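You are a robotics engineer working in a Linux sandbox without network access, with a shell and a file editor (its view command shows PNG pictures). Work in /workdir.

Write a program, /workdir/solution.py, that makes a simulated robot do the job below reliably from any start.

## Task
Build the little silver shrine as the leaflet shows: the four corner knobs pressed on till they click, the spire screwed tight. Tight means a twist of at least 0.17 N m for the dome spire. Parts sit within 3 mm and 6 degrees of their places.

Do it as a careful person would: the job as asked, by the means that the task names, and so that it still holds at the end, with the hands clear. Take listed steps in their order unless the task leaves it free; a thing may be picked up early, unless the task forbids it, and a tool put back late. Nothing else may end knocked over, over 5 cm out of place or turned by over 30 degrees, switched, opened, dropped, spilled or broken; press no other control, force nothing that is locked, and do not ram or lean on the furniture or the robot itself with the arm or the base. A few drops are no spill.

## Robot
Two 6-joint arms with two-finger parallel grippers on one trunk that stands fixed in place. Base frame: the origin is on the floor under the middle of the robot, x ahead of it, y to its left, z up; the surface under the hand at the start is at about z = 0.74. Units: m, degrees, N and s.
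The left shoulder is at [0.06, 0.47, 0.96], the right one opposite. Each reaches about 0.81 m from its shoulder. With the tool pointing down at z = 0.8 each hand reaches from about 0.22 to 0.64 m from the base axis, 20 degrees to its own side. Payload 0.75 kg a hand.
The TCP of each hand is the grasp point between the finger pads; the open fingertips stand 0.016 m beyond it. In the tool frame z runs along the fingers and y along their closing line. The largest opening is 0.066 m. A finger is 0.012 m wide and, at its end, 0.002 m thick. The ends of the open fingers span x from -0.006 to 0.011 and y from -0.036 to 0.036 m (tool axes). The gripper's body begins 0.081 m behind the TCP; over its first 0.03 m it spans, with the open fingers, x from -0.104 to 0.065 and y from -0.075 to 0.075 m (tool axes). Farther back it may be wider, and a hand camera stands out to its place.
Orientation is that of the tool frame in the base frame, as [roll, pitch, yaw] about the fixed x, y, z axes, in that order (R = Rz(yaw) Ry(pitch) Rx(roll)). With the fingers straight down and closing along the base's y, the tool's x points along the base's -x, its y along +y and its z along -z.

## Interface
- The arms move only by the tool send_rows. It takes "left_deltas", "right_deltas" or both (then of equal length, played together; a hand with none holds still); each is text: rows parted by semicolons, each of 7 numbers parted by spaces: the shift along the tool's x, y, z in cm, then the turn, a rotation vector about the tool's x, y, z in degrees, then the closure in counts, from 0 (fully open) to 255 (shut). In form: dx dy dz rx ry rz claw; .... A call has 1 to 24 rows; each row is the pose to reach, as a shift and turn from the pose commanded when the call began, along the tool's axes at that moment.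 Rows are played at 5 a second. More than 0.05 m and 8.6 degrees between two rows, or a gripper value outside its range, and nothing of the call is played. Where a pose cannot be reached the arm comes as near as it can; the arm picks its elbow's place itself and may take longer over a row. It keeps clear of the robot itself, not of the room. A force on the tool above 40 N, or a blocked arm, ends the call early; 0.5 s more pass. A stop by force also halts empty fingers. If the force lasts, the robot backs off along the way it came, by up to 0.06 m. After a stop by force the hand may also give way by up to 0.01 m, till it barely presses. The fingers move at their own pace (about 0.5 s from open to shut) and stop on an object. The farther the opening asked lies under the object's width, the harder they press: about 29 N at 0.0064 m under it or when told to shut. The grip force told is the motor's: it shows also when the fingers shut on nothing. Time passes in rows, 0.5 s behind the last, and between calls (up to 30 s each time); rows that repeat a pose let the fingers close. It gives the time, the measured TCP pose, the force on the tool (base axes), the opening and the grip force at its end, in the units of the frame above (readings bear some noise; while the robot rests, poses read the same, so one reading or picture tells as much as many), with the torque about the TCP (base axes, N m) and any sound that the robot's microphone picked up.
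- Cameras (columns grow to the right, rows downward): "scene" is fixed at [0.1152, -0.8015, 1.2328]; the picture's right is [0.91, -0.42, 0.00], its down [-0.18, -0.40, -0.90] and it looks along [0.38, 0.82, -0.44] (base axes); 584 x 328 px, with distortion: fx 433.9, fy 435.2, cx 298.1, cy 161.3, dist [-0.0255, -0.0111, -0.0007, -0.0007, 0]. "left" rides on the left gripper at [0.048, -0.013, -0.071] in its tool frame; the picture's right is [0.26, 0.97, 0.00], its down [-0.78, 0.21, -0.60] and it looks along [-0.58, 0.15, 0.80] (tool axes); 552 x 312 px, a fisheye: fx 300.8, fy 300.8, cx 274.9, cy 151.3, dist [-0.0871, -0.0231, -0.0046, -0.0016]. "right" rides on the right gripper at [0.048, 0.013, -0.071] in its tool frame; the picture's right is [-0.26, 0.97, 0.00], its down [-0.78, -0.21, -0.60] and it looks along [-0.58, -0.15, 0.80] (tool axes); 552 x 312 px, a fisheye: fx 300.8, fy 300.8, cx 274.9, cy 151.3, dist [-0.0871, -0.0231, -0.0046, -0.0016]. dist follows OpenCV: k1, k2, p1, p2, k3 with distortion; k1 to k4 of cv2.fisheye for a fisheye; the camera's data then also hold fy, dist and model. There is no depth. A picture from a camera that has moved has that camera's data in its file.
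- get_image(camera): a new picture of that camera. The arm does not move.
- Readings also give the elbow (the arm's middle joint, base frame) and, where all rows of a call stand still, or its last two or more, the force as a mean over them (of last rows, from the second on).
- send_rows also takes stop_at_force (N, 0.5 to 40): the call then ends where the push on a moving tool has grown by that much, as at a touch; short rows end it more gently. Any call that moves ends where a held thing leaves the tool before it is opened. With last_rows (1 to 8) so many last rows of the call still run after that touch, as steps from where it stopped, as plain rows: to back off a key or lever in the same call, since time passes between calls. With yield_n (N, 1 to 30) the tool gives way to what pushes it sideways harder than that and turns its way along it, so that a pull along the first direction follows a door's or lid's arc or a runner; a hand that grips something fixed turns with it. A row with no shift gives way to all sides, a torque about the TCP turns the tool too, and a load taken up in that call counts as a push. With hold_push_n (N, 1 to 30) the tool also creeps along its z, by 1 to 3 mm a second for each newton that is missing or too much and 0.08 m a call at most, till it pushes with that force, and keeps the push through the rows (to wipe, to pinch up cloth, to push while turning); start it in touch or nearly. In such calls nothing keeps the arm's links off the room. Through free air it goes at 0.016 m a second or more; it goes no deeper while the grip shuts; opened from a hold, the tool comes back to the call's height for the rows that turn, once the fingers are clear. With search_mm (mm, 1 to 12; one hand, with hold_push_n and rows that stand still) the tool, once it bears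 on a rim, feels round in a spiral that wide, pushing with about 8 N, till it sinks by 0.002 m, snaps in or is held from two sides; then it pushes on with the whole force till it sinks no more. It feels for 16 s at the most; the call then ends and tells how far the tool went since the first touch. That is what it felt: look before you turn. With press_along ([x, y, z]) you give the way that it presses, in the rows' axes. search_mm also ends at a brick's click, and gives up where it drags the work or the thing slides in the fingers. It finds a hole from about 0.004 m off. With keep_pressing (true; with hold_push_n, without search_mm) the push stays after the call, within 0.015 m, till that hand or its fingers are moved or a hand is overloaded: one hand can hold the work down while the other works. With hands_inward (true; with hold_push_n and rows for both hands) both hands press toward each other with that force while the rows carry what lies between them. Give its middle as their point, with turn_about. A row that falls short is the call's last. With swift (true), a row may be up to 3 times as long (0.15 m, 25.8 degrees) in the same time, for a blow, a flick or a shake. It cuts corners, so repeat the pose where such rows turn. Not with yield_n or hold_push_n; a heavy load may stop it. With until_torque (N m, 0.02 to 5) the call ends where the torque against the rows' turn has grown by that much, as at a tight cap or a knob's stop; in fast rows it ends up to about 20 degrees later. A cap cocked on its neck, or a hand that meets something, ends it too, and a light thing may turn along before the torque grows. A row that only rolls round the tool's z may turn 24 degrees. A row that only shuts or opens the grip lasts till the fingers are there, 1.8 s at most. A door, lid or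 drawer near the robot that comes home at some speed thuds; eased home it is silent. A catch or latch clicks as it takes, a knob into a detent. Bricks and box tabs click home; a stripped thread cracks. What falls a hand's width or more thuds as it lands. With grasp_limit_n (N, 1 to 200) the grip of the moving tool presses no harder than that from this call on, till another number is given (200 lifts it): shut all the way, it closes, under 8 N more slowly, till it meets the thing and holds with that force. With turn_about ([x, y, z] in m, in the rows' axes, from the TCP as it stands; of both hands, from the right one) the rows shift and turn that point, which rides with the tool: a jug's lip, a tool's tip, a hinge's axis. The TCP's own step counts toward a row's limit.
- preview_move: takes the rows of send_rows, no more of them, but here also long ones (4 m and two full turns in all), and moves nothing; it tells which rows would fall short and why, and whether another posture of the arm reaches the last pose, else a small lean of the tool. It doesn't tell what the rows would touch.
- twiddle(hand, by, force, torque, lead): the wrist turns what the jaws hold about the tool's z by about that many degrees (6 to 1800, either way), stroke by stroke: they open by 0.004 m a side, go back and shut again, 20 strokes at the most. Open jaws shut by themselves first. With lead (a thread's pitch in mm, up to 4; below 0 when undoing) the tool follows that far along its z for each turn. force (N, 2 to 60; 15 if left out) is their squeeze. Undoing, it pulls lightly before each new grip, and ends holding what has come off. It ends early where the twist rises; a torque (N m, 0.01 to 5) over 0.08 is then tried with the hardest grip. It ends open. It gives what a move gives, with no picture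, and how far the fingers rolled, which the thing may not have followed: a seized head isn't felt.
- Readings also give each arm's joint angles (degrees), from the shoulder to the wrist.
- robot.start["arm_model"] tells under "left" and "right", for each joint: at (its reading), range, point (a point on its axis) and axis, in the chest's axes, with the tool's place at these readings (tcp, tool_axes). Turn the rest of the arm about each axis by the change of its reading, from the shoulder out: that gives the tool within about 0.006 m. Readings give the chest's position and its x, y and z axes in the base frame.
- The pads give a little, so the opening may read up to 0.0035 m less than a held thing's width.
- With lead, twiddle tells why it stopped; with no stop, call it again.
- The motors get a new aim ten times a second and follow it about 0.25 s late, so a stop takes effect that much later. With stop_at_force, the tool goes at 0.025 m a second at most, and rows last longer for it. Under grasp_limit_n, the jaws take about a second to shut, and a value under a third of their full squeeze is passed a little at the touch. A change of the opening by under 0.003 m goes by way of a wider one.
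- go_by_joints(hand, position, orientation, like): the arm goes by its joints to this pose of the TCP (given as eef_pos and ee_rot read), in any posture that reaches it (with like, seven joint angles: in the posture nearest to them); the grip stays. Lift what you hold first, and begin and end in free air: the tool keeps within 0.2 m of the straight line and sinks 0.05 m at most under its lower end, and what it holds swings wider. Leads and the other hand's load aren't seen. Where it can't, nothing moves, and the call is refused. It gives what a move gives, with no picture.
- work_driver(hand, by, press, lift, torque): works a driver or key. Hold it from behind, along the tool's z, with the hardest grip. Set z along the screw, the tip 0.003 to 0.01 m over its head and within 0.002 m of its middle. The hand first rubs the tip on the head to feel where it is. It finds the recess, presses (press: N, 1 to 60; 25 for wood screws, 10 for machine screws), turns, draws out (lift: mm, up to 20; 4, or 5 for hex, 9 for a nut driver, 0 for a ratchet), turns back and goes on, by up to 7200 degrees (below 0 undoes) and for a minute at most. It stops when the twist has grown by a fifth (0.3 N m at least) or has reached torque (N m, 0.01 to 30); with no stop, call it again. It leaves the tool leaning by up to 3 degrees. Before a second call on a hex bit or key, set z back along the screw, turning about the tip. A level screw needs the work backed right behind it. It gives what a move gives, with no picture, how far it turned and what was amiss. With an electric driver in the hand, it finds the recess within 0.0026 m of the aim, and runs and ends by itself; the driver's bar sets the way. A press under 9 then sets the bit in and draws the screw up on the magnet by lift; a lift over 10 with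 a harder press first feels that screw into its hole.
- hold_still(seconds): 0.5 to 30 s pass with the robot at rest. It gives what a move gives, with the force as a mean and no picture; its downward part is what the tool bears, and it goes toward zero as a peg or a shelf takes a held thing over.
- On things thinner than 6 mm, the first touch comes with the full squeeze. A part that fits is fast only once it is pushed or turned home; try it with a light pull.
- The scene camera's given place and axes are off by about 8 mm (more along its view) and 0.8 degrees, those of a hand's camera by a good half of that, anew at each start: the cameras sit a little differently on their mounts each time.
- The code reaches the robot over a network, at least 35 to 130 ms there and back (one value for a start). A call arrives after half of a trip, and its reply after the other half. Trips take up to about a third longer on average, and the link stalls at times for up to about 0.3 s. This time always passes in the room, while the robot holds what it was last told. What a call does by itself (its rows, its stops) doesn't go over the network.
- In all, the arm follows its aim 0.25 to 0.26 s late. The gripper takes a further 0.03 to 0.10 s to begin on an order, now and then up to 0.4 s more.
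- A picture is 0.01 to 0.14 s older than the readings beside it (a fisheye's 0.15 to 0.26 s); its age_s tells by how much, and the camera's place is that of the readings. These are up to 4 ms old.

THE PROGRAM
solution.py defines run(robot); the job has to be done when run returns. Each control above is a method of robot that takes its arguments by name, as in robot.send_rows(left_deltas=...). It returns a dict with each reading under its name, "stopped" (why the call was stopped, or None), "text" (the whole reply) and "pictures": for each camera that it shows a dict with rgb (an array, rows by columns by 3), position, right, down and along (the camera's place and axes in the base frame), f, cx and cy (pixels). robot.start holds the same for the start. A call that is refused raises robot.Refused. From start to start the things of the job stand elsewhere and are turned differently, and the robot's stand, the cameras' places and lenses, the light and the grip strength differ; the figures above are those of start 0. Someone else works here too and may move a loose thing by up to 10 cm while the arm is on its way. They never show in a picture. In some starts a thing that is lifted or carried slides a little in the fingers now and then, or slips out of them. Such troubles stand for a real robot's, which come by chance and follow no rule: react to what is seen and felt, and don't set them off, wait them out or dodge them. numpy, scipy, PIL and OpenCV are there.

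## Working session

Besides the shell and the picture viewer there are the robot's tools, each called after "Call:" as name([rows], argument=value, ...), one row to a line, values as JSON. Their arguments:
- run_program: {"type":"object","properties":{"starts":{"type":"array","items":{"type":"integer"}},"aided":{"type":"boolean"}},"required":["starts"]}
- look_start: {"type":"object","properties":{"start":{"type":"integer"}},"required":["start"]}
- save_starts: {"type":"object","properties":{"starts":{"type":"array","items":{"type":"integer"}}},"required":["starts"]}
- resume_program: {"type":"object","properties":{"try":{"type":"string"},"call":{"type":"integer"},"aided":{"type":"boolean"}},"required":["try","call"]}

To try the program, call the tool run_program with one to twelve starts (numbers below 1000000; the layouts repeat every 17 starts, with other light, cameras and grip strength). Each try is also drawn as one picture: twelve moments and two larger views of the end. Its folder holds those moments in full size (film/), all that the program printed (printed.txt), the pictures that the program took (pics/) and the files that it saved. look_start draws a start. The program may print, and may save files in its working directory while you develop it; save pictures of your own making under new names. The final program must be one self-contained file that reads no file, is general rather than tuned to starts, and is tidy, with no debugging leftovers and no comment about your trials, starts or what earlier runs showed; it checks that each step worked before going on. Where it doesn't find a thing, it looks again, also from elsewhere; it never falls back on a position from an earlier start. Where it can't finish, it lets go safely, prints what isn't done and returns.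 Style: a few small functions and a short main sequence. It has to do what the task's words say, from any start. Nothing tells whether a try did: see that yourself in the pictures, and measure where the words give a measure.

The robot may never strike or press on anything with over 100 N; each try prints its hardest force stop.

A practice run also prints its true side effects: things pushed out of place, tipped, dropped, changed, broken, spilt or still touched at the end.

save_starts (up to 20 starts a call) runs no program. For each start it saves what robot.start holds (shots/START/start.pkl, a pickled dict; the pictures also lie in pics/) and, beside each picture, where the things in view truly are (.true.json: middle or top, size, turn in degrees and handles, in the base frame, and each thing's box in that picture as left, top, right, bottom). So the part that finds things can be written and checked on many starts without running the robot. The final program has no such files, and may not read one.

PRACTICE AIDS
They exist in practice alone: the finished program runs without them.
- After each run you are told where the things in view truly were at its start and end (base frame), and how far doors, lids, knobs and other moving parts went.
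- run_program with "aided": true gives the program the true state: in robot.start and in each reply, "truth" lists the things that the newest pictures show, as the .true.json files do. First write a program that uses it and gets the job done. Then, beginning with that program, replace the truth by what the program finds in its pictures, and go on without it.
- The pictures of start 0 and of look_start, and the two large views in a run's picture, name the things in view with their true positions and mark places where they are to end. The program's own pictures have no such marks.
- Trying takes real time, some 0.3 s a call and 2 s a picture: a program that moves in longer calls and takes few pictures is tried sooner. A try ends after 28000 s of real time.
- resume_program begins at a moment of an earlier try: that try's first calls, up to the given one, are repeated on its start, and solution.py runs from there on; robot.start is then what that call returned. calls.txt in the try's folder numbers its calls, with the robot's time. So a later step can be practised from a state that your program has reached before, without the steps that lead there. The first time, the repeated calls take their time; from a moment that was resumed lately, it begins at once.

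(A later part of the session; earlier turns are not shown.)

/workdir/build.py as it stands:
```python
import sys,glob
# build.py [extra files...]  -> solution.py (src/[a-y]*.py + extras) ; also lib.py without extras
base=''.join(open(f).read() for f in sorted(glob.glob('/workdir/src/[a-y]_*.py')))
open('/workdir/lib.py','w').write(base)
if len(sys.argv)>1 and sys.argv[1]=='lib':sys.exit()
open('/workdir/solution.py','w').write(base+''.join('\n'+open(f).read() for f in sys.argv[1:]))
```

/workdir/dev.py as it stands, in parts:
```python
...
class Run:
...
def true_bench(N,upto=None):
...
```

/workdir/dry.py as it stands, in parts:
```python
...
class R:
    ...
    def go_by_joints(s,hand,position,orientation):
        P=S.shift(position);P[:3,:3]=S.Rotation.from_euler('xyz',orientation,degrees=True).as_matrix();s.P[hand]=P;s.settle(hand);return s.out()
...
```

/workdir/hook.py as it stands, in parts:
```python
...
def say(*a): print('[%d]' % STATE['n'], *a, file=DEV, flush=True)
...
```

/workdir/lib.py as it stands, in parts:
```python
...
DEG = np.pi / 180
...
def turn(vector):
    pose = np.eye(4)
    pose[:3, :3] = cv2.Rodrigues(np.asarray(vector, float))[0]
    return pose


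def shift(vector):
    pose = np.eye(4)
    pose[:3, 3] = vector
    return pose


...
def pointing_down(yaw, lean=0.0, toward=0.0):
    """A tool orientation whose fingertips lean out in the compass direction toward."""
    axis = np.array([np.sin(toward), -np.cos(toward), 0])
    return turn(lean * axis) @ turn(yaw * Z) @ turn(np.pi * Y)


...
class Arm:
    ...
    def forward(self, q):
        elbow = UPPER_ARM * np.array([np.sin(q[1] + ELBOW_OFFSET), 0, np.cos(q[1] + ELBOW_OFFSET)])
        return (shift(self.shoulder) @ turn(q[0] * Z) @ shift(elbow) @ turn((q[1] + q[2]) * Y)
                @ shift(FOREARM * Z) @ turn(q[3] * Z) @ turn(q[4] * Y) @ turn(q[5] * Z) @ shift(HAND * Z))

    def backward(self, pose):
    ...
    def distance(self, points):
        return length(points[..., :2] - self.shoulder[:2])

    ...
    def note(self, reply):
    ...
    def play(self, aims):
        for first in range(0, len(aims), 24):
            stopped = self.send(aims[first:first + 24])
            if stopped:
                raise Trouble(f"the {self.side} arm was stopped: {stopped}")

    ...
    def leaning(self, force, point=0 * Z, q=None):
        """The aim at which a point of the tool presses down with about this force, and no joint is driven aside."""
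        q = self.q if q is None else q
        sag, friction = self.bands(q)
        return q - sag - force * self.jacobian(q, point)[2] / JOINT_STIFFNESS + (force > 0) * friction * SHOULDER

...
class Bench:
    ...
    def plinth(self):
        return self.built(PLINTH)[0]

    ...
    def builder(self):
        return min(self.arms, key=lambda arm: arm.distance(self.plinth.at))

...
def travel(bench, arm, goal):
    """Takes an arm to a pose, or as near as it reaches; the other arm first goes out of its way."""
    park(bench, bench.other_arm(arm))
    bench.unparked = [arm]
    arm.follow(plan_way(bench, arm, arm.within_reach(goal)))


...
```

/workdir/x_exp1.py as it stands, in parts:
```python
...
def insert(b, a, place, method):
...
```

```bash
cd /workdir && cat calls.py; cat > q8.py <<'E'
from dev import *
import sys
def rd(a,r):
    p=shift(r[a.side+'_eef_pos']);p[:3,:3]=Rotation.from_euler('xyz',r[a.side+'_ee_rot'],degrees=True).as_matrix();return a.backward(p)
D=[]
for d in sorted(glob.glob('runs/%s_*'%sys.argv[1])):
  R=Run(d[5:]);a=R.arms['right'];aim=None;q=None
  for l in R.L:
    if l['call']=='go_by_joints' and l['args']['hand']=='right':
        aim=shift(l['args']['position']);aim[:3,:3]=Rotation.from_euler('xyz',l['args']['orientation'],degrees=True).as_matrix();Q=[a.backward(aim)]
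    elif l['call']=='send_rows' and 'right_deltas' in l['args']:
        rows=np.array([[float(x) for x in t.split()] for t in l['args']['right_deltas'].split(';')]);p=a.backward(aim)
        A=[aim@shift(r[:3]/100)@turn(r[3:6]*DEG) for r in rows];Q=[a.backward(x) for x in A];aim=A[-1]
        r=l['reply'];q1=rd(a,r);J=np.array(r['right_joint angles'])
        if not r['stopped'] and q is not None:D.append(np.r_[q1,q1-Q[-1],Q[-1]-p,q1-q,np.delete(J,2)*DEG]/DEG)
    else:continue
    q=rd(a,l['reply'])
D=np.array(D);q,lag,da,dq,J=np.split(D,5,1)
print('own readings - mine',(J[:,[1,2,4]]-q[:,[1,2,4]]).mean(0),(J-q)[:,[1,2,4]].std(0))
for lo,hi in ((30,40),(40,48),(48,55),(55,62),(62,70),(70,80),(80,95),(95,150)):
    m=(q[:,2]>lo)&(q[:,2]<hi);k=m&(abs(da[:,2])<.05)&(da[:,1]>.8)&(abs(da[:,4])<.05)&(dq[:,1]>.3)
    print(lo,hi,m.sum(),'lag2 pct',np.percentile(lag[m,2],[3,20,50,80,97]),'lag4',np.percentile(lag[m,4],[3,20,50,80,97]),'| dips',k.sum(),'dq2 %.2f+-%.2f dq4 %.2f+-%.2f'%(dq[k,2].mean(),dq[k,2].std(),dq[k,4].mean(),dq[k,4].std()))
print([(n,round(float(true_bench(n).builder.distance(true_bench(n).plinth.at)),3)) for n in range(17)])
E
OMP_NUM_THREADS=1 python3 q8.py 011 2>&1 | tail -11
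```

```text
from dev import *
import os
def rd(a,r):
    p=shift(r[a.side+'_eef_pos']);p[:3,:3]=Rotation.from_euler('xyz',r[a.side+'_ee_rot'],degrees=True).as_matrix();return a.backward(p)
def calls(pattern,side='right'):
  for d in sorted(glob.glob('/workdir/runs/'+pattern)):
    R=Run(os.path.basename(d));a=R.arms[side];aim=None;q=None;claw=0
    for l in R.L:
        if l['call']=='go_by_joints' and l['args']['hand']==side:
            aim=shift(l['args']['position']);aim[:3,:3]=Rotation.from_euler('xyz',l['args']['orientation'],degrees=True).as_matrix();q=rd(a,l['reply'])
        if l['call']=='send_rows' and side+'_deltas' in l['args'] and aim is not None:
            rows=np.array([[float(x) for x in t.split()] for t in l['args'][side+'_deltas'].split(';')])
            A=[aim@shift(r[:3]/100)@turn(r[3:6]*DEG) for r in rows];Q=np.array([a.backward(x) for x in [aim]+A]);r=l['reply'];q1=rd(a,r)
            yield dict(run=os.path.basename(d),n=l['n'],arm=a,Q=Q,q0=q,q1=q1,claw0=claw,claw=rows[-1,6],r=r,J=np.array(r[side+'_joint angles'])[[0,1,3,4,5,6]]*DEG)
            aim=A[-1];q=q1;claw=rows[-1,6]
own readings - mine [ 0.08 -0.1   0.04] [0.05 0.07 0.07]
30 40 68 lag2 pct [-1.02 -0.08  0.22  0.74  1.28] lag4 [-0.64 -0.31  0.15  0.44  0.78] | dips 3 dq2 -0.01+-0.06 dq4 0.19+-0.20
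40 48 353 lag2 pct [-1.34 -0.28  0.19  0.62  1.28] lag4 [-0.6  -0.21  0.06  0.33  0.65] | dips 29 dq2 0.14+-0.23 dq4 -0.24+-0.40
48 55 244 lag2 pct [-0.49  0.1   0.36  0.57  0.98] lag4 [-0.5  -0.23  0.01  0.23  0.51] | dips 11 dq2 0.09+-0.28 dq4 -0.27+-0.32
55 62 299 lag2 pct [-0.24  0.15  0.35  0.63  1.16] lag4 [-0.56 -0.3  -0.04  0.19  0.49] | dips 15 dq2 -0.04+-0.15 dq4 -0.10+-0.28
62 70 341 lag2 pct [-0.74  0.01  0.27  0.55  0.86] lag4 [-0.48 -0.23 -0.01  0.22  0.52] | dips 20 dq2 0.04+-0.13 dq4 -0.07+-0.34
70 80 538 lag2 pct [-0.48  0.12  0.33  0.48  0.79] lag4 [-0.5  -0.2  -0.01  0.13  0.43] | dips 26 dq2 -0.01+-0.11 dq4 -0.04+-0.26
80 95 1022 lag2 pct [-0.25  0.15  0.31  0.47  0.75] lag4 [-0.51 -0.21 -0.02  0.12  0.42] | dips 63 dq2 -0.02+-0.08 dq4 -0.15+-0.28
95 150 1518 lag2 pct [-0.21  0.16  0.3   0.42  0.64] lag4 [-0.44 -0.2  -0.02  0.14  0.42] | dips 89 dq2 -0.01+-0.06 dq4 -0.13+-0.24
[(0, 0.433), (1, 0.41), (2, 0.501), (3, 0.5), (4, 0.517), (5, 0.444), (6, 0.588), (7, 0.394), (8, 0.463), (9, 0.535), (10, 0.401), (11, 0.451), (12, 0.507), (13, 0.466), (14, 0.519), (15, 0.548), (16, 0.455)]
```

```bash
cd /workdir && cat > x_e.py <<'E'
def jump(arm, aim, like=True):
    pose = arm.forward(aim); angles = Rotation.from_matrix(pose[:3, :3]).as_euler("xyz", degrees=True)
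    kw = dict(like=(np.insert(aim * [-1 if arm.side == 'left' else 1, 1, 1, 1, 1, 1], 2, 0) / DEG).tolist()) if like else {}
    arm.note(arm.robot.go_by_joints(hand=arm.side, position=pose[:3, 3].tolist(), orientation=angles.tolist(), **kw)); arm.aim = aim
def experiment(b):
    arm = b.arms[0]
    for place in ([0.45, -0.3, 0.96], [0.6, -0.3, 0.9]):
        travel(b, arm, shift(place) @ pointing_down(0.6))
        say('posture', arm.q/DEG, STATE['reply']['right_joint angles'])
        for mode in ('rows', 'like'):
            for j, steps in ((4, np.r_[1:8, 6:-1:-1] * 0.15), (2, np.r_[1:8, 6:-1:-1] * 0.15), (1, [0.7, -0.5, 0.7, -0.5, 1.5, 2.5])):
                base = arm.leaning(0); jump(arm, base); q0 = arm.q; out = []
                for s in steps:
                    aim = base + s * DEG * np.eye(6)[j]
                    if mode == 'rows': arm.play([aim])
                    else: jump(arm, aim)
                    out.append((arm.q - q0) / DEG)
                out = np.array(out)
                say(mode, j, 't', STATE['t'], out[:, j] if j != 1 else out[:, [1, 2, 4]].T.ravel())
E
python3 build.py hook.py x_res.py x_e.py
```

```text
(no output)
```

Call:
resume_program(try="011_start2", call=102)

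```text
start 2: the program ran to its end; ended at 353 s after 151 calls; force stops 0; side effects: none; picture: runs/015_start2/film.png
truly, at the start (base frame, m): shrine plinth middle [0.436, -0.15, 0.771], turned -90.0 degrees; lotus seat middle [0.318, -0.263, 0.762], turned 103.0 degrees; arched panel middle [0.565, -0.29, 0.796], turned -90.0 degrees; side railing middle [0.58, -0.385, 0.775], turned -90.0 degrees; side railing middle [0.59, -0.035, 0.775], turned -90.0 degrees; shrine pillar middle [0.375, -0.29, 0.81], turned -90.0 degrees; shrine pillar middle [0.375, -0.35, 0.81], turned -90.0 degrees; shrine pillar middle [0.445, -0.29, 0.81], turned -90.0 degrees; shrine pillar middle [0.445, -0.35, 0.81], turned -90.0 degrees; shrine roof middle [0.487, 0.021, 0.787], turned -31.0 degrees; fluted dome middle [0.328, 0.182, 0.767], turned 1.0 degrees; corner knob middle [0.334, -0.199, 0.765], turned -122.0 degrees; corner knob middle [0.496, -0.271, 0.765], turned -27.0 degrees; corner knob middle [0.638, -0.304, 0.753], turned 18.0 degrees; corner knob middle [0.375, -0.251, 0.765], turned 16.0 degrees; dome spire middle [0.439, 0.221, 0.75], turned 144.0 degrees
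truly, at the end (base frame, m): shrine plinth middle [0.436, -0.15, 0.771], turned -90.0 degrees; lotus seat middle [0.441, -0.15, 0.786], turned -1.0 degrees; arched panel middle [0.485, -0.15, 0.82], turned -90.0 degrees; side railing middle [0.58, -0.385, 0.775], turned -90.0 degrees; side railing middle [0.59, -0.035, 0.775], turned -90.0 degrees; shrine pillar middle [0.375, -0.29, 0.81], turned -90.0 degrees; shrine pillar middle [0.375, -0.35, 0.81], turned -90.0 degrees; shrine pillar middle [0.445, -0.29, 0.81], turned -90.0 degrees; shrine pillar middle [0.445, -0.35, 0.81], turned -90.0 degrees; shrine roof middle [0.487, 0.021, 0.787], turned -31.0 degrees; fluted dome middle [0.328, 0.182, 0.767], turned 1.0 degrees; corner knob middle [0.334, -0.199, 0.765], turned -122.0 degrees; corner knob middle [0.496, -0.271, 0.765], turned -27.0 degrees; corner knob middle [0.638, -0.304, 0.753], turned 18.0 degrees; corner knob middle [0.375, -0.251, 0.765], turned 16.0 degrees; dome spire middle [0.439, 0.221, 0.75], turned 144.0 degrees
```

```bash
cd /workdir; cat runs/015*/dev.txt | sed 's/  */ /g' | cut -c1-200
```

```text
[104] posture [ 23.93 14.48 89.98 0.02 74.11 -12.77] [24.0, 14.6, 0.0, 89.8, 0.0, 74.2, -12.7]
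[119] rows 4 t 239.0 [0.02 0.14 0.27 0.47 0.49 0.51 0.51 0.52 0.52 0.63 0.69 0.73 0.11 0.09]
[134] rows 2 t 251.5 [0.1 0.14 0.4 0.44 0.4 0.81 1.04 1.12 1.03 1.06 1. 0.89 0.53 0.27]
[141] rows 1 t 257.4 [-0.01 -0. -0.03 -0.02 0.55 1.28 0.04 -0.01 0.02 -0.07 -0.04 0.01 -0.03 0.02 -0.09 0.11 0.12 0.05]
[156] like 4 t 269.9 [0.15 0.06 0.05 0.05 0.16 0.87 0.88 0.88 0.78 0.5 0.5 0.39 0.09 0.12]
[171] like 2 t 282.4 [-0.01 -0.01 0.19 0.59 0.66 0.89 0.93 0.98 0.86 0.9 0.85 0.76 0.64 0.48]
[178] like 1 t 288.4 [-0.01 -0. 0. -0. 0.38 1.45 0.02 -0.04 -0.02 -0.04 0.01 -0.03 0.09 0.04 0.02 0.04 -0.1 -0.09]
[179] posture [ 17.8 47.93 45.57 0.14 85.49 -19.01] [17.8, 48.0, 0.0, 45.5, 0.1, 85.5, -19.0]
[194] rows 4 t 303.5 [0.25 0.33 0.02 0.55 0.56 0.25 0.75 0.63 0.81 0.86 0.91 0.65 0.56 0.5 ]
[209] rows 2 t 316.1 [-0.02 -0.02 0.65 0.99 1.69 1.36 1.4 1.46 1.19 1.05 0.93 0.76 0.32 0.1 ]
[216] rows 1 t 322.1 [ 0.04 -0.02 0.03 0.01 0.07 1.12 0. 0.45 0.47 -0.06 0.22 0.3 -0.04 -0.21 -0.21 0.21 -0.41 -0. ]
[231] like 4 t 334.7 [-0.19 -0.29 -0.3 0.56 0.46 0.43 0.32 0.26 0.41 0.29 0.56 0.52 0.05 0.02]
[246] like 2 t 347.2 [-0.03 0.16 0.27 0.52 0.38 0.47 0.53 0.61 0.61 0.31 0.35 0.18 0.13 0.13]
[253] like 1 t 353.2 [ 0. -0.07 -0.04 -0.01 -0.01 1.21 0. 0.1 0.06 -0.04 0.02 0.07 0. 0.01 -0.21 -0.05 -0.23 -0.01]
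[253] END t=353
```

```bash
cd /workdir && grep -A9 "== drag" runs/011_start6/dev.txt | sed 's/  */ /g' | grep -v "sight_pl" | cut -c1-150 | head -24; grep "dragged" runs/011*/dev.txt | cut -c1-200;  python3 q3.py 011_start6 104 112
```

```text
[53] == drag [ 545.18 -134.3 751.69 0.24 0.01 -173.05]
[56] see_base plinth 0.75 0.42 [-0.44 -2.2 0.04 0.47 -0.34 -0.03]
[61] !! in take_hold Trouble('the fingers missed the centre pin')
[61] LET GO
--
[147] == drag [ 546.05 -134.18 752. -0. -0. -173.02]
[151] see_base plinth 0.78 0.45 [-0.89 -2.09 0.19 0.49 -0.26 -0.11]
[156] shut 7.5 [ 1.54 0.15 -0.17 0.23 0.21 -0.16] [-6.6 -4.8 3. ]
[165] plinth [ 472.69 -181.79 752.19 0.43 0.71 -172.76] [0.65 0.84]
[165] dragged [ 472.69 -181.79 752.19 0.43 0.71 -172.76] 0.5033664063642503 TRUE [0.469, -0.168, 0.771] y-172.0 t0
[165] == lotus seat right onto plinth from [ 550. -344. 752.] to [ 472. -178. 777.] cost 2.0 skew 0 lean 8/8 t=411 cpu 1
runs/011_start6/dev.txt:[165]   dragged [ 472.69 -181.79  752.19    0.43    0.71 -172.76] 0.5033664063642503 TRUE [0.469, -0.168, 0.771] y-172.0 t0
107 17 q -0.3 -14.4 117.1 3.6 77.1 101.3 | lag 0.1 0.5 0.3 -0.1 0.1 -0.1 | 340.7 -469.6 1001.7 | F -0.2 1.1 0.6 w65.6  
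109 12 q -0.5 -14.3 117.1 3.7 77.3 36.2 | lag -0.0 0.5 0.3 0.1 0.2 0.1 | 340.2 -470.1 1001.7 | F -1.4 0.7 -2.6 w65.6  
111 13 q -0.4 -14.3 117.2 3.4 77.1 -33.9 | lag -0.1 0.5 0.3 -0.0 0.0 0.1 | 340.6 -470.7 1001.5 | F -1.0 -0.4 -1.3 w65.6  
```

```bash
cd /workdir; ls; wc -l src/*.py; cat build.py
```

```text
body.pkl
build.py
bundle.py
calls.py
cam0.py
d1.py
d2.py
d3.py
d4.py
d5.py
d6.py
d7.py
d8.py
dev.py
dev.txt
dry.py
dry_all.sh
e1.py
e2.py
e3.py
e4.py
e5.py
e6.py
e7.py
e8.py
ed.py
f1.py
finger.pkl
fit0.py
hook.py
k1.py
k10.py
k11.py
k2.py
k3.py
k4.py
k5.py
k6.py
k7.py
k8.py
k9.py
kin19.pkl
kin3.pkl
kin38.pkl
kin57.pkl
kin76.pkl
kin95.pkl
lg.sh
lib.py
lib0.py
lib1.py
m_all.py
m_finger.py
m_holder.py
m_knob.py
m_pl2.py
m_plinth.py
mkres.py
mont.py
p1.py
p2.py
p3.py
p4.py
p5.py
pics
q1.py
q2.py
q3.py
q4.py
q5.py
q6.py
q7.py
q8.py
runs
s1.py
sh.py
shots
show.py
solution.py
src
src_ctx4
src_ctx7
st1.py
st2.py
st3.py
start0
t1.py
t10.py
t11.py
t12.py
t2.py
t3.py
t4.py
t5.py
t6.py
t7.py
t8.py
t9.py
tab.py
track.py
v
x_body.py
x_data.py
x_e.py
x_exp1.py
x_res.py
x_truth.py
   95 src/a_geometry.py
   81 src/b_shapes.py
  191 src/c_vision.py
  229 src/d_arm.py
   95 src/e_parts.py
   35 src/f_calibration.py
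  101 src/g_bench.py
  233 src/h_planning.py
  137 src/i_recognition.py
  108 src/j_survey.py
  312 src/k_handling.py
   55 src/l_main.py
 1672 total
import sys,glob
# build.py [extra files...]  -> solution.py (src/[a-y]*.py + extras) ; also lib.py without extras
base=''.join(open(f).read() for f in sorted(glob.glob('/workdir/src/[a-y]_*.py')))
open('/workdir/lib.py','w').write(base)
if len(sys.argv)>1 and sys.argv[1]=='lib':sys.exit()
open('/workdir/solution.py','w').write(base+''.join('\n'+open(f).read() for f in sys.argv[1:]))
```

```bash
cd /workdir; cat src/a_*.py src/b_*.py src/c_*.py
```

```text
"""Builds the little silver shrine with two arms, guided by the hand cameras."""
from collections import namedtuple
from contextlib import suppress
from math import acos, atan2, cos, hypot, sin

import cv2
import numpy as np
from scipy.optimize import least_squares
from scipy.spatial import ConvexHull, cKDTree
from scipy.spatial.transform import Rotation

MM = 1e-3
DEG = np.pi / 180
X, Y, Z = np.eye(3)
TRAY_TOP = 0.752
TABLE_TOP = 0.740


class Trouble(Exception):
    """A step did not work."""


# ---------------------------------------------------------------- geometry
# A pose is a 4 x 4 matrix. Lengths are in m, except in the parts' drawings (mm).

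def turn(vector):
    pose = np.eye(4)
    pose[:3, :3] = cv2.Rodrigues(np.asarray(vector, float))[0]
    return pose


def shift(vector):
    pose = np.eye(4)
    pose[:3, 3] = vector
    return pose


def turn_of(pose):
    return Rotation.from_matrix(pose[:3, :3]).as_rotvec()


def inverse(pose):
    return np.linalg.inv(pose)


def apply(pose, points):
    return points @ pose[:3, :3].T + pose[:3, 3]


def length(vectors):
    return np.linalg.norm(vectors, axis=-1)


def unit(vectors):
    return vectors / (length(vectors)[..., None] + 1e-12)


def nudge(pose, step):
    """The pose shifted by step[:3] and turned about its origin by step[3:]."""
    moved = turn(step[3:]) @ pose
    moved[:3, 3] = pose[:3, 3] + step[:3]
    return moved


def step_to(start, goal):
    """The step that nudges start onto goal."""
    return np.r_[goal[:3, 3] - start[:3, 3], turn_of(goal @ inverse(start))]


def pointing_down(yaw, lean=0.0, toward=0.0):
    """A tool orientation whose fingertips lean out in the compass direction toward."""
    axis = np.array([np.sin(toward), -np.cos(toward), 0])
    return turn(lean * axis) @ turn(yaw * Z) @ turn(np.pi * Y)


def backed(tool, distance):
    return tool @ shift(-distance * Z)


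def raised(pose, height):
    return shift(height * Z) @ pose


def righted(pose, share=0.0):
    """The pose turned about its origin till only that share of its z axis's tilt is left."""
    axis = np.cross(pose[:3, 2], np.sign(pose[2, 2]) * Z)
    return nudge(pose, np.r_[0, 0, 0, (1 - share) * np.arcsin(min(1, length(axis))) * unit(axis)])


def slack(*spreads, about=None, pose=None):
    """How far a pose may be off: three shifts (mm) and three turns (degrees), the turns about a point if one is given."""
    lever = np.eye(6)
    if about is not None:
        lever[:3, 3:] = np.cross(np.eye(3), pose[:3, 3] - about).T
    return lever @ np.diag((np.array(spreads) * np.repeat([MM, DEG], 3)) ** 2) @ lever.T

# ------------------------------------------------------------------ shapes

def ring(radius, z, x=0, y=0, corners=24):
    angles = np.arange(corners) * 2 * np.pi / corners
    return np.c_[x + radius * np.cos(angles), y + radius * np.sin(angles), np.full(corners, z)]


def rectangle(half_x, half_y, z, x=0, y=0):
    return np.array([[-1, -1, 0], [1, -1, 0], [1, 1, 0], [-1, 1, 0]]) * [half_x, half_y, 0] + [x, y, z]


def block(half_x, half_y, low, high, x=0, y=0):
    return np.vstack([rectangle(half_x, half_y, z, x, y) for z in (low, high)])


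def lathe(*profile, x=0, y=0):
    return np.vstack([ring(radius, z, x, y) for radius, z in profile])


def plate(half_thickness, *profile):
    return np.array([[side * half, face * half_thickness, z]
                     for half, z in profile for side in (-1, 1) for face in (-1, 1)])


def hull_edges(points):
    """The edges of a convex solid, each with the normals of its two faces."""
    hull = ConvexHull(points)
    normals = hull.equations[:, :3]
    for face, corners in enumerate(hull.simplices):
        for corner, other in enumerate(hull.neighbors[face]):
            if other > face and normals[face] @ normals[other] < 0.99999:
                yield *points[np.delete(corners, corner)], normals[face], normals[other]


class Shape:
    """Convex solids, and marks on their top faces, sampled along their edges."""

    def __init__(self, colour, solids, marks=(), spacing=1.5, creases=False):
        self.colour, self.spacing, self.creases = colour, spacing, creases
        self.solids = [np.asarray(points, float) * MM for points in solids]
        self.planes = [np.unique(ConvexHull(points).equations.round(6), axis=0) for points in self.solids]
        edges = [(*edge, False) for points in self.solids for edge in hull_edges(points)]
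        edges += [(a * MM, b * MM, Z, Z, True) for loop in marks for a, b in zip(loop, np.roll(loop, 1, 0))]
        samples = []
        for a, b, first, second, mark in edges:
            span = length(b - a) / (spacing * MM)
            count = max(1, round(span))
            for share in (np.arange(count) + 0.5) / count:
                sharp = mark or (creases and first @ second < 0.85)
                samples.append((a + share * (b - a), unit(b - a), first, second, sharp, span / count))
        self.points, self.along, self.first, self.second, self.sharp, self.weight = map(np.array, zip(*samples))
        self.cloud = self.points[np.unique((self.points / (3 * MM)).round(), axis=0, return_index=True)[1]]

    def gap(self, points):
        """How far, at least, each point is from the shape; below zero, it is inside."""
        return np.min([(planes[:, :3] @ points.T + planes[:, 3:]).max(0) for planes in self.planes], 0)

    def crossing(self, eye, points):
        """Which sight lines meet the shape before their point, and which behind it."""
        before, behind = np.zeros((2, len(points)), bool)
        for planes in self.planes:
            height = points @ planes[:, :3].T + planes[:, 3] + 0.1 * MM
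            slope = (eye - points) @ planes[:, :3].T + 1e-15
            reach = -height / slope
            enter = np.where(slope < 0, reach, -np.inf).max(1)
            leave = np.where(slope > 0, reach, 1).min(1)
            before |= np.maximum(enter, 0) < leave
            behind |= enter < np.minimum(leave, 0)
        return before, behind

    def edges_seen(self, eye):
        """The samples that show as edges from the eye, and which of them are outline."""
        sight = eye - self.points
        first, second = (sight * self.first).sum(1) > 0, (sight * self.second).sum(1) > 0
        index = np.flatnonzero((first != second) | (self.sharp & first))
        hidden, backed = self.crossing(eye, self.points[index])
        outline = (first != second)[index] & ~backed
        keep = ~hidden & (outline | self.sharp[index] | self.creases)
        return index[keep], outline[keep]


# ------------------------------------------------------------------ vision

def nominal_mount(sign):
    """A hand camera's pose in its tool's frame."""
    axes = np.array([[-0.2565 * sign, 0.9665, 0], [-0.7758, -0.2058 * sign, -0.5965], [-0.5765, -0.153 * sign, 0.8026]])
    pose = shift([0.048, 0.013 * sign, -0.071])
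    pose[:3, :3] = Rotation.from_matrix(axes.T).as_matrix()
    return pose


# Sections of a finger in the tool's frame (mm): z, lowest x, highest x, and y from the pad's plane, inner and outer.
FINGER = np.array([[16, -1.8, 8.1, 0.1, 1.9], [-32, -19.2, 17.6, 4.9, 23], [-62, -30, 28, 5, 42]])


def finger_corners(opening, side, sections=FINGER):
    return np.array([[x * MM, side * (opening / 2 + y * MM), z * MM]
                     for z, *rest in sections for x in rest[:2] for y in rest[2:]])


def ramp(values, start, end):
    return np.clip((values - start) / (end - start), 0, 1).astype(np.float32)


def sample(image, pixels):
    flat = pixels.reshape(len(pixels), -1, 2).astype(np.float32)
    values = cv2.remap(image, flat, None, cv2.INTER_LINEAR, borderMode=cv2.BORDER_REPLICATE)
    return values.reshape(pixels.shape[:-1] + image.shape[2:])


class Picture:
    """A hand camera's picture, with where it was taken and what its pixels are made of."""

    def __init__(self, data, arm):
        self.data, self.arm, self.q, self.opening = data, arm, arm.q, arm.opening
        self.focal = np.array([data["f"], data["fy"]])
        self.centre = np.array([data["cx"], data["cy"]])
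        self.distortion = np.r_[data["dist"][::-1], 1]
        self.rgb = np.asarray(data["rgb"], np.float32)
        self.size = np.array(self.rgb.shape[1::-1])
        self.free = self.beside_fingers()
        self.made_of = self.materials()

    @property
    def pose(self):
        return self.arm.true_pose(self.q) @ self.arm.mount

    def project(self, points):
        """The pixels of points given in the camera's frame."""
        radius = length(points[..., :2]) + 1e-12
        angle = np.minimum(np.arctan2(radius, points[..., 2]), 1.25)
        scale = angle * np.polyval(self.distortion, angle ** 2) / radius
        return points[..., :2] * scale[..., None] * self.focal + self.centre

    def rays(self, pixels):
        """The sight lines of pixels, in the camera's frame."""
        plane = (pixels - self.centre) / self.focal
        angles = np.linspace(0, 1.25, 200)
        angle = np.interp(length(plane), angles * np.polyval(self.distortion, angles ** 2), angles)[..., None]
        return np.concatenate([np.sin(angle) * unit(plane), np.cos(angle)], -1)

    def finger_pixels(self, sections):
        covered = np.zeros(self.rgb.shape[:2], np.uint8)
        for side in (-1, 1):
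            for pair in zip(sections, sections[1:]):
                corners = apply(inverse(self.arm.mount), finger_corners(self.opening, side, pair))
                hull = cv2.convexHull((corners[:, :2] / corners[:, 2:].clip(0.004)).astype(np.float32))[:, 0]
                loop = np.vstack([np.linspace(a, b, 12) for a, b in zip(hull, np.roll(hull, -1, 0))])
                cv2.fillPoly(covered, [self.project(np.c_[loop, np.ones(len(loop))]).round().astype(np.int32)], 1)
        return covered

    def beside_fingers(self):
        """One where the picture shows the room, zero on the fingers and around the lens's circle."""
        free = 1 - cv2.dilate(self.finger_pixels(FINGER), np.ones((7, 7), np.uint8))
        free &= cv2.circle(np.zeros_like(free), self.centre.round().astype(int).tolist(), 268, 1, -1)
        return cv2.copyMakeBorder(free[3:-3, 3:-3], 3, 3, 3, 3, cv2.BORDER_CONSTANT).astype(np.float32)

    def materials(self):
        """How much each pixel looks like each material, with the grey fingers as white balance."""
        smooth = cv2.GaussianBlur(self.rgb, (0, 0), 0.7)
        logs = np.log(smooth + 6)
        warm, yellow, bright = logs[..., 0] - logs[..., 1], logs[..., 1] - logs[..., 2], smooth.max(2)
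        fingers = (self.finger_pixels(FINGER[:2]) > 0) & (bright < 80) & (warm > -0.1)
        if fingers.sum() > 500:
            warm, yellow = warm - np.median(warm[fingers]), yellow - np.median(yellow[fingers])
        gold = ramp(yellow, 0.36, 0.62) * ramp(warm, -0.16, -0.04)
        tint = warm + 0.5 * yellow
        grey = np.maximum(ramp(tint, -0.19, -0.11) * ramp(tint, 0.24, 0.14), ramp(smooth.min(2), 205, 230))
        return {"gold": np.maximum(gold, ramp(warm, 0.42, 0.6)), "silver": grey * ramp(bright, 35, 60),
                "wood": ramp(tint, 0.05, 0.2) * (1 - gold), "felt": ramp(warm, -0.2, -0.3), "dark": ramp(bright, 95, 60)}


class Trace:
    """The edges that a shape at a pose should show in a picture."""

    def __init__(self, picture, camera, shape, pose, screens=(), masked=True):
        self.picture, self.shape, self.view = picture, shape, inverse(camera)
        index, self.outline = shape.edges_seen(apply(inverse(pose), camera[:3, 3]))
        self.points = apply(pose, shape.points[index])
        self.pixels = self.project(self.points)
        along = self.project(self.points + 0.1 * MM * shape.along[index] @ pose[:3, :3].T) - self.pixels
        outward = self.project(self.points + 0.1 * MM * (shape.first + shape.second)[index] @ pose[:3, :3].T)
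        self.normals = unit(along[:, ::-1] * [1, -1])
        self.normals *= np.where(((outward - self.pixels) * self.normals).sum(1) < 0, -1, 1)[:, None]
        self.weight = np.minimum(length(along) * 10 * shape.spacing * shape.weight[index] / 3, 1)
        self.whole = self.weight.sum() + 1e-9
        if len(index):
            inside = ((self.pixels > 3) & (self.pixels < picture.size - 4)).all(1)
            self.weight *= inside * (sample(picture.free, self.pixels) if masked else 1)
        for screen, place in screens:
            self.weight *= ~screen.crossing(apply(inverse(place), camera[:3, 3]), apply(inverse(place), self.points))[0]
        keep = self.weight > 0
        self.points, self.pixels, self.normals, self.outline, self.weight = (
            values[keep] for values in (self.points, self.pixels, self.normals, self.outline, self.weight))

    def project(self, points):
        return self.picture.project(apply(self.view, points))

    def matches(self, spread):
        """How far out along each normal the picture has the edge (pixels), and how clear it is."""
        steps = np.arange(-np.ceil(2.5 * spread) - 3, np.ceil(2.5 * spread) + 3.1, 0.5)
        line = self.pixels[:, None] + steps[:, None] * self.normals[:, None]
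        across = self.normals[:, None, ::-1] * [1, -1]
        colours = sum(sample(self.picture.rgb, line + side * across) for side in (-1, 0, 1)) / 3
        material = sample(self.picture.made_of[self.shape.colour], line)
        slope = length(colours[:, 6:-4] - colours[:, 4:-6])
        inner, outer = material[:, :-10], material[:, 10:]
        fitting = np.where(self.outline[:, None], (0.15 + inner) * (1.3 - outer) / 1.5, 0.5)
        fitting *= np.where(self.outline[:, None] & (self.shape.colour == "gold"), inner > outer + 0.2, 1)
        clearness = (slope ** 2 / (slope ** 2 + 10 ** 2) * fitting)[:, 1:-1]
        peak = (slope[:, 1:-1] >= slope[:, :-2]) & (slope[:, 1:-1] > slope[:, 2:])
        score = peak * clearness * slope[:, 1:-1] ** 0.3 * np.exp(-0.5 * (steps[6:-6] / spread) ** 2)
        rows, best = np.arange(len(score)), score.argmax(1)
        before, top, after = (slope[rows, best + k] for k in range(3))
        offset = steps[6 + best] + 0.25 * (before - after) / np.minimum(before - 2 * top + after, -1e-6)
        return offset, np.minimum(2 * clearness[rows, best], 1) * (score[rows, best] > 0)

    def best_shift(self, reach):
        """The sideways step (pixels) at which the outline best parts the material from the rest."""
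        every = np.flatnonzero(self.outline)[::1 + self.outline.sum() // 120]
        if len(every) < 4:
            return np.zeros(2), 0
        steps = np.linspace(-reach, reach, 2 * min(int(reach / 1.5) + 1, 16) + 1)
        shifts = np.stack(np.meshgrid(steps, steps), -1).reshape(-1, 2)
        gap = max(2, steps[1] - steps[0])
        material = cv2.GaussianBlur(self.picture.made_of[self.shape.colour], (0, 0), gap / 2)
        places = self.pixels[every] + shifts[:, None]
        contrast = sample(material, places - gap * self.normals[every]) - sample(material, places + gap * self.normals[every])
        scores = (contrast * sample(self.picture.free, places)) @ self.weight[every] / self.weight[every].sum()
        best = np.argmax(scores - 0.05 * (length(shifts) / reach) ** 2)
        return shifts[best], scores[best]

    def jacobian(self, origin):
        """How the edges move along their normals as the shape is nudged."""
        motions = [step[:3] + np.cross(step[3:], self.points - origin) for step in np.eye(6)]
        return np.stack([((self.project(self.points + 1e-5 * motion) - self.pixels) * self.normals).sum(1) / 1e-5
                         for motion in motions], 1)


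class Fit:
    """A pose that lays a shape's edges on a picture's.

    covariance tells how far the pose may be from the guess; reach is how many pixels aside the shape
    is sought first. score is the share of edges found, seen the share in view.
    """

    def __init__(self, picture, shape, guess, covariance, reach=0, camera=None, spreads=(4, 3, 2, 1.3, 1.1), **options):
        camera = picture.pose if camera is None else camera
        prior = np.linalg.inv(covariance)
        self.pose, self.score, self.seen, self.information = guess, 0, 0, prior
        for count, spread in enumerate(((reach,) if reach else ()) + tuple(spreads)):
            trace = Trace(picture, camera, shape, self.pose, **options)
            if len(trace.points) < 6:
                self.score = self.seen = 0
                return
            if reach and count == 0:
                offset, clearness, spread = trace.normals @ trace.best_shift(reach)[0], 1, 3
            else:
                offset, clearness = trace.matches(spread)
            jacobian, pull = trace.jacobian(self.pose[:3, 3]), prior @ step_to(self.pose, guess)
            step = np.zeros(6)
            for again in range(4):
                miss = offset - jacobian @ step
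                outlier = (miss / (0.6 * spread)) ** 2 * (again > 0)
                weighted = jacobian.T * (trace.weight * clearness / (1 + outlier) ** 2 / spread ** 2)
                self.information = weighted @ jacobian + prior
                step = np.linalg.solve(self.information, weighted @ offset + pull)
            self.pose = nudge(self.pose, step)
        self.score = trace.weight @ (clearness * (abs(miss) < 0.9)) / trace.weight.sum()
        self.seen = trace.weight.sum() / trace.whole
```

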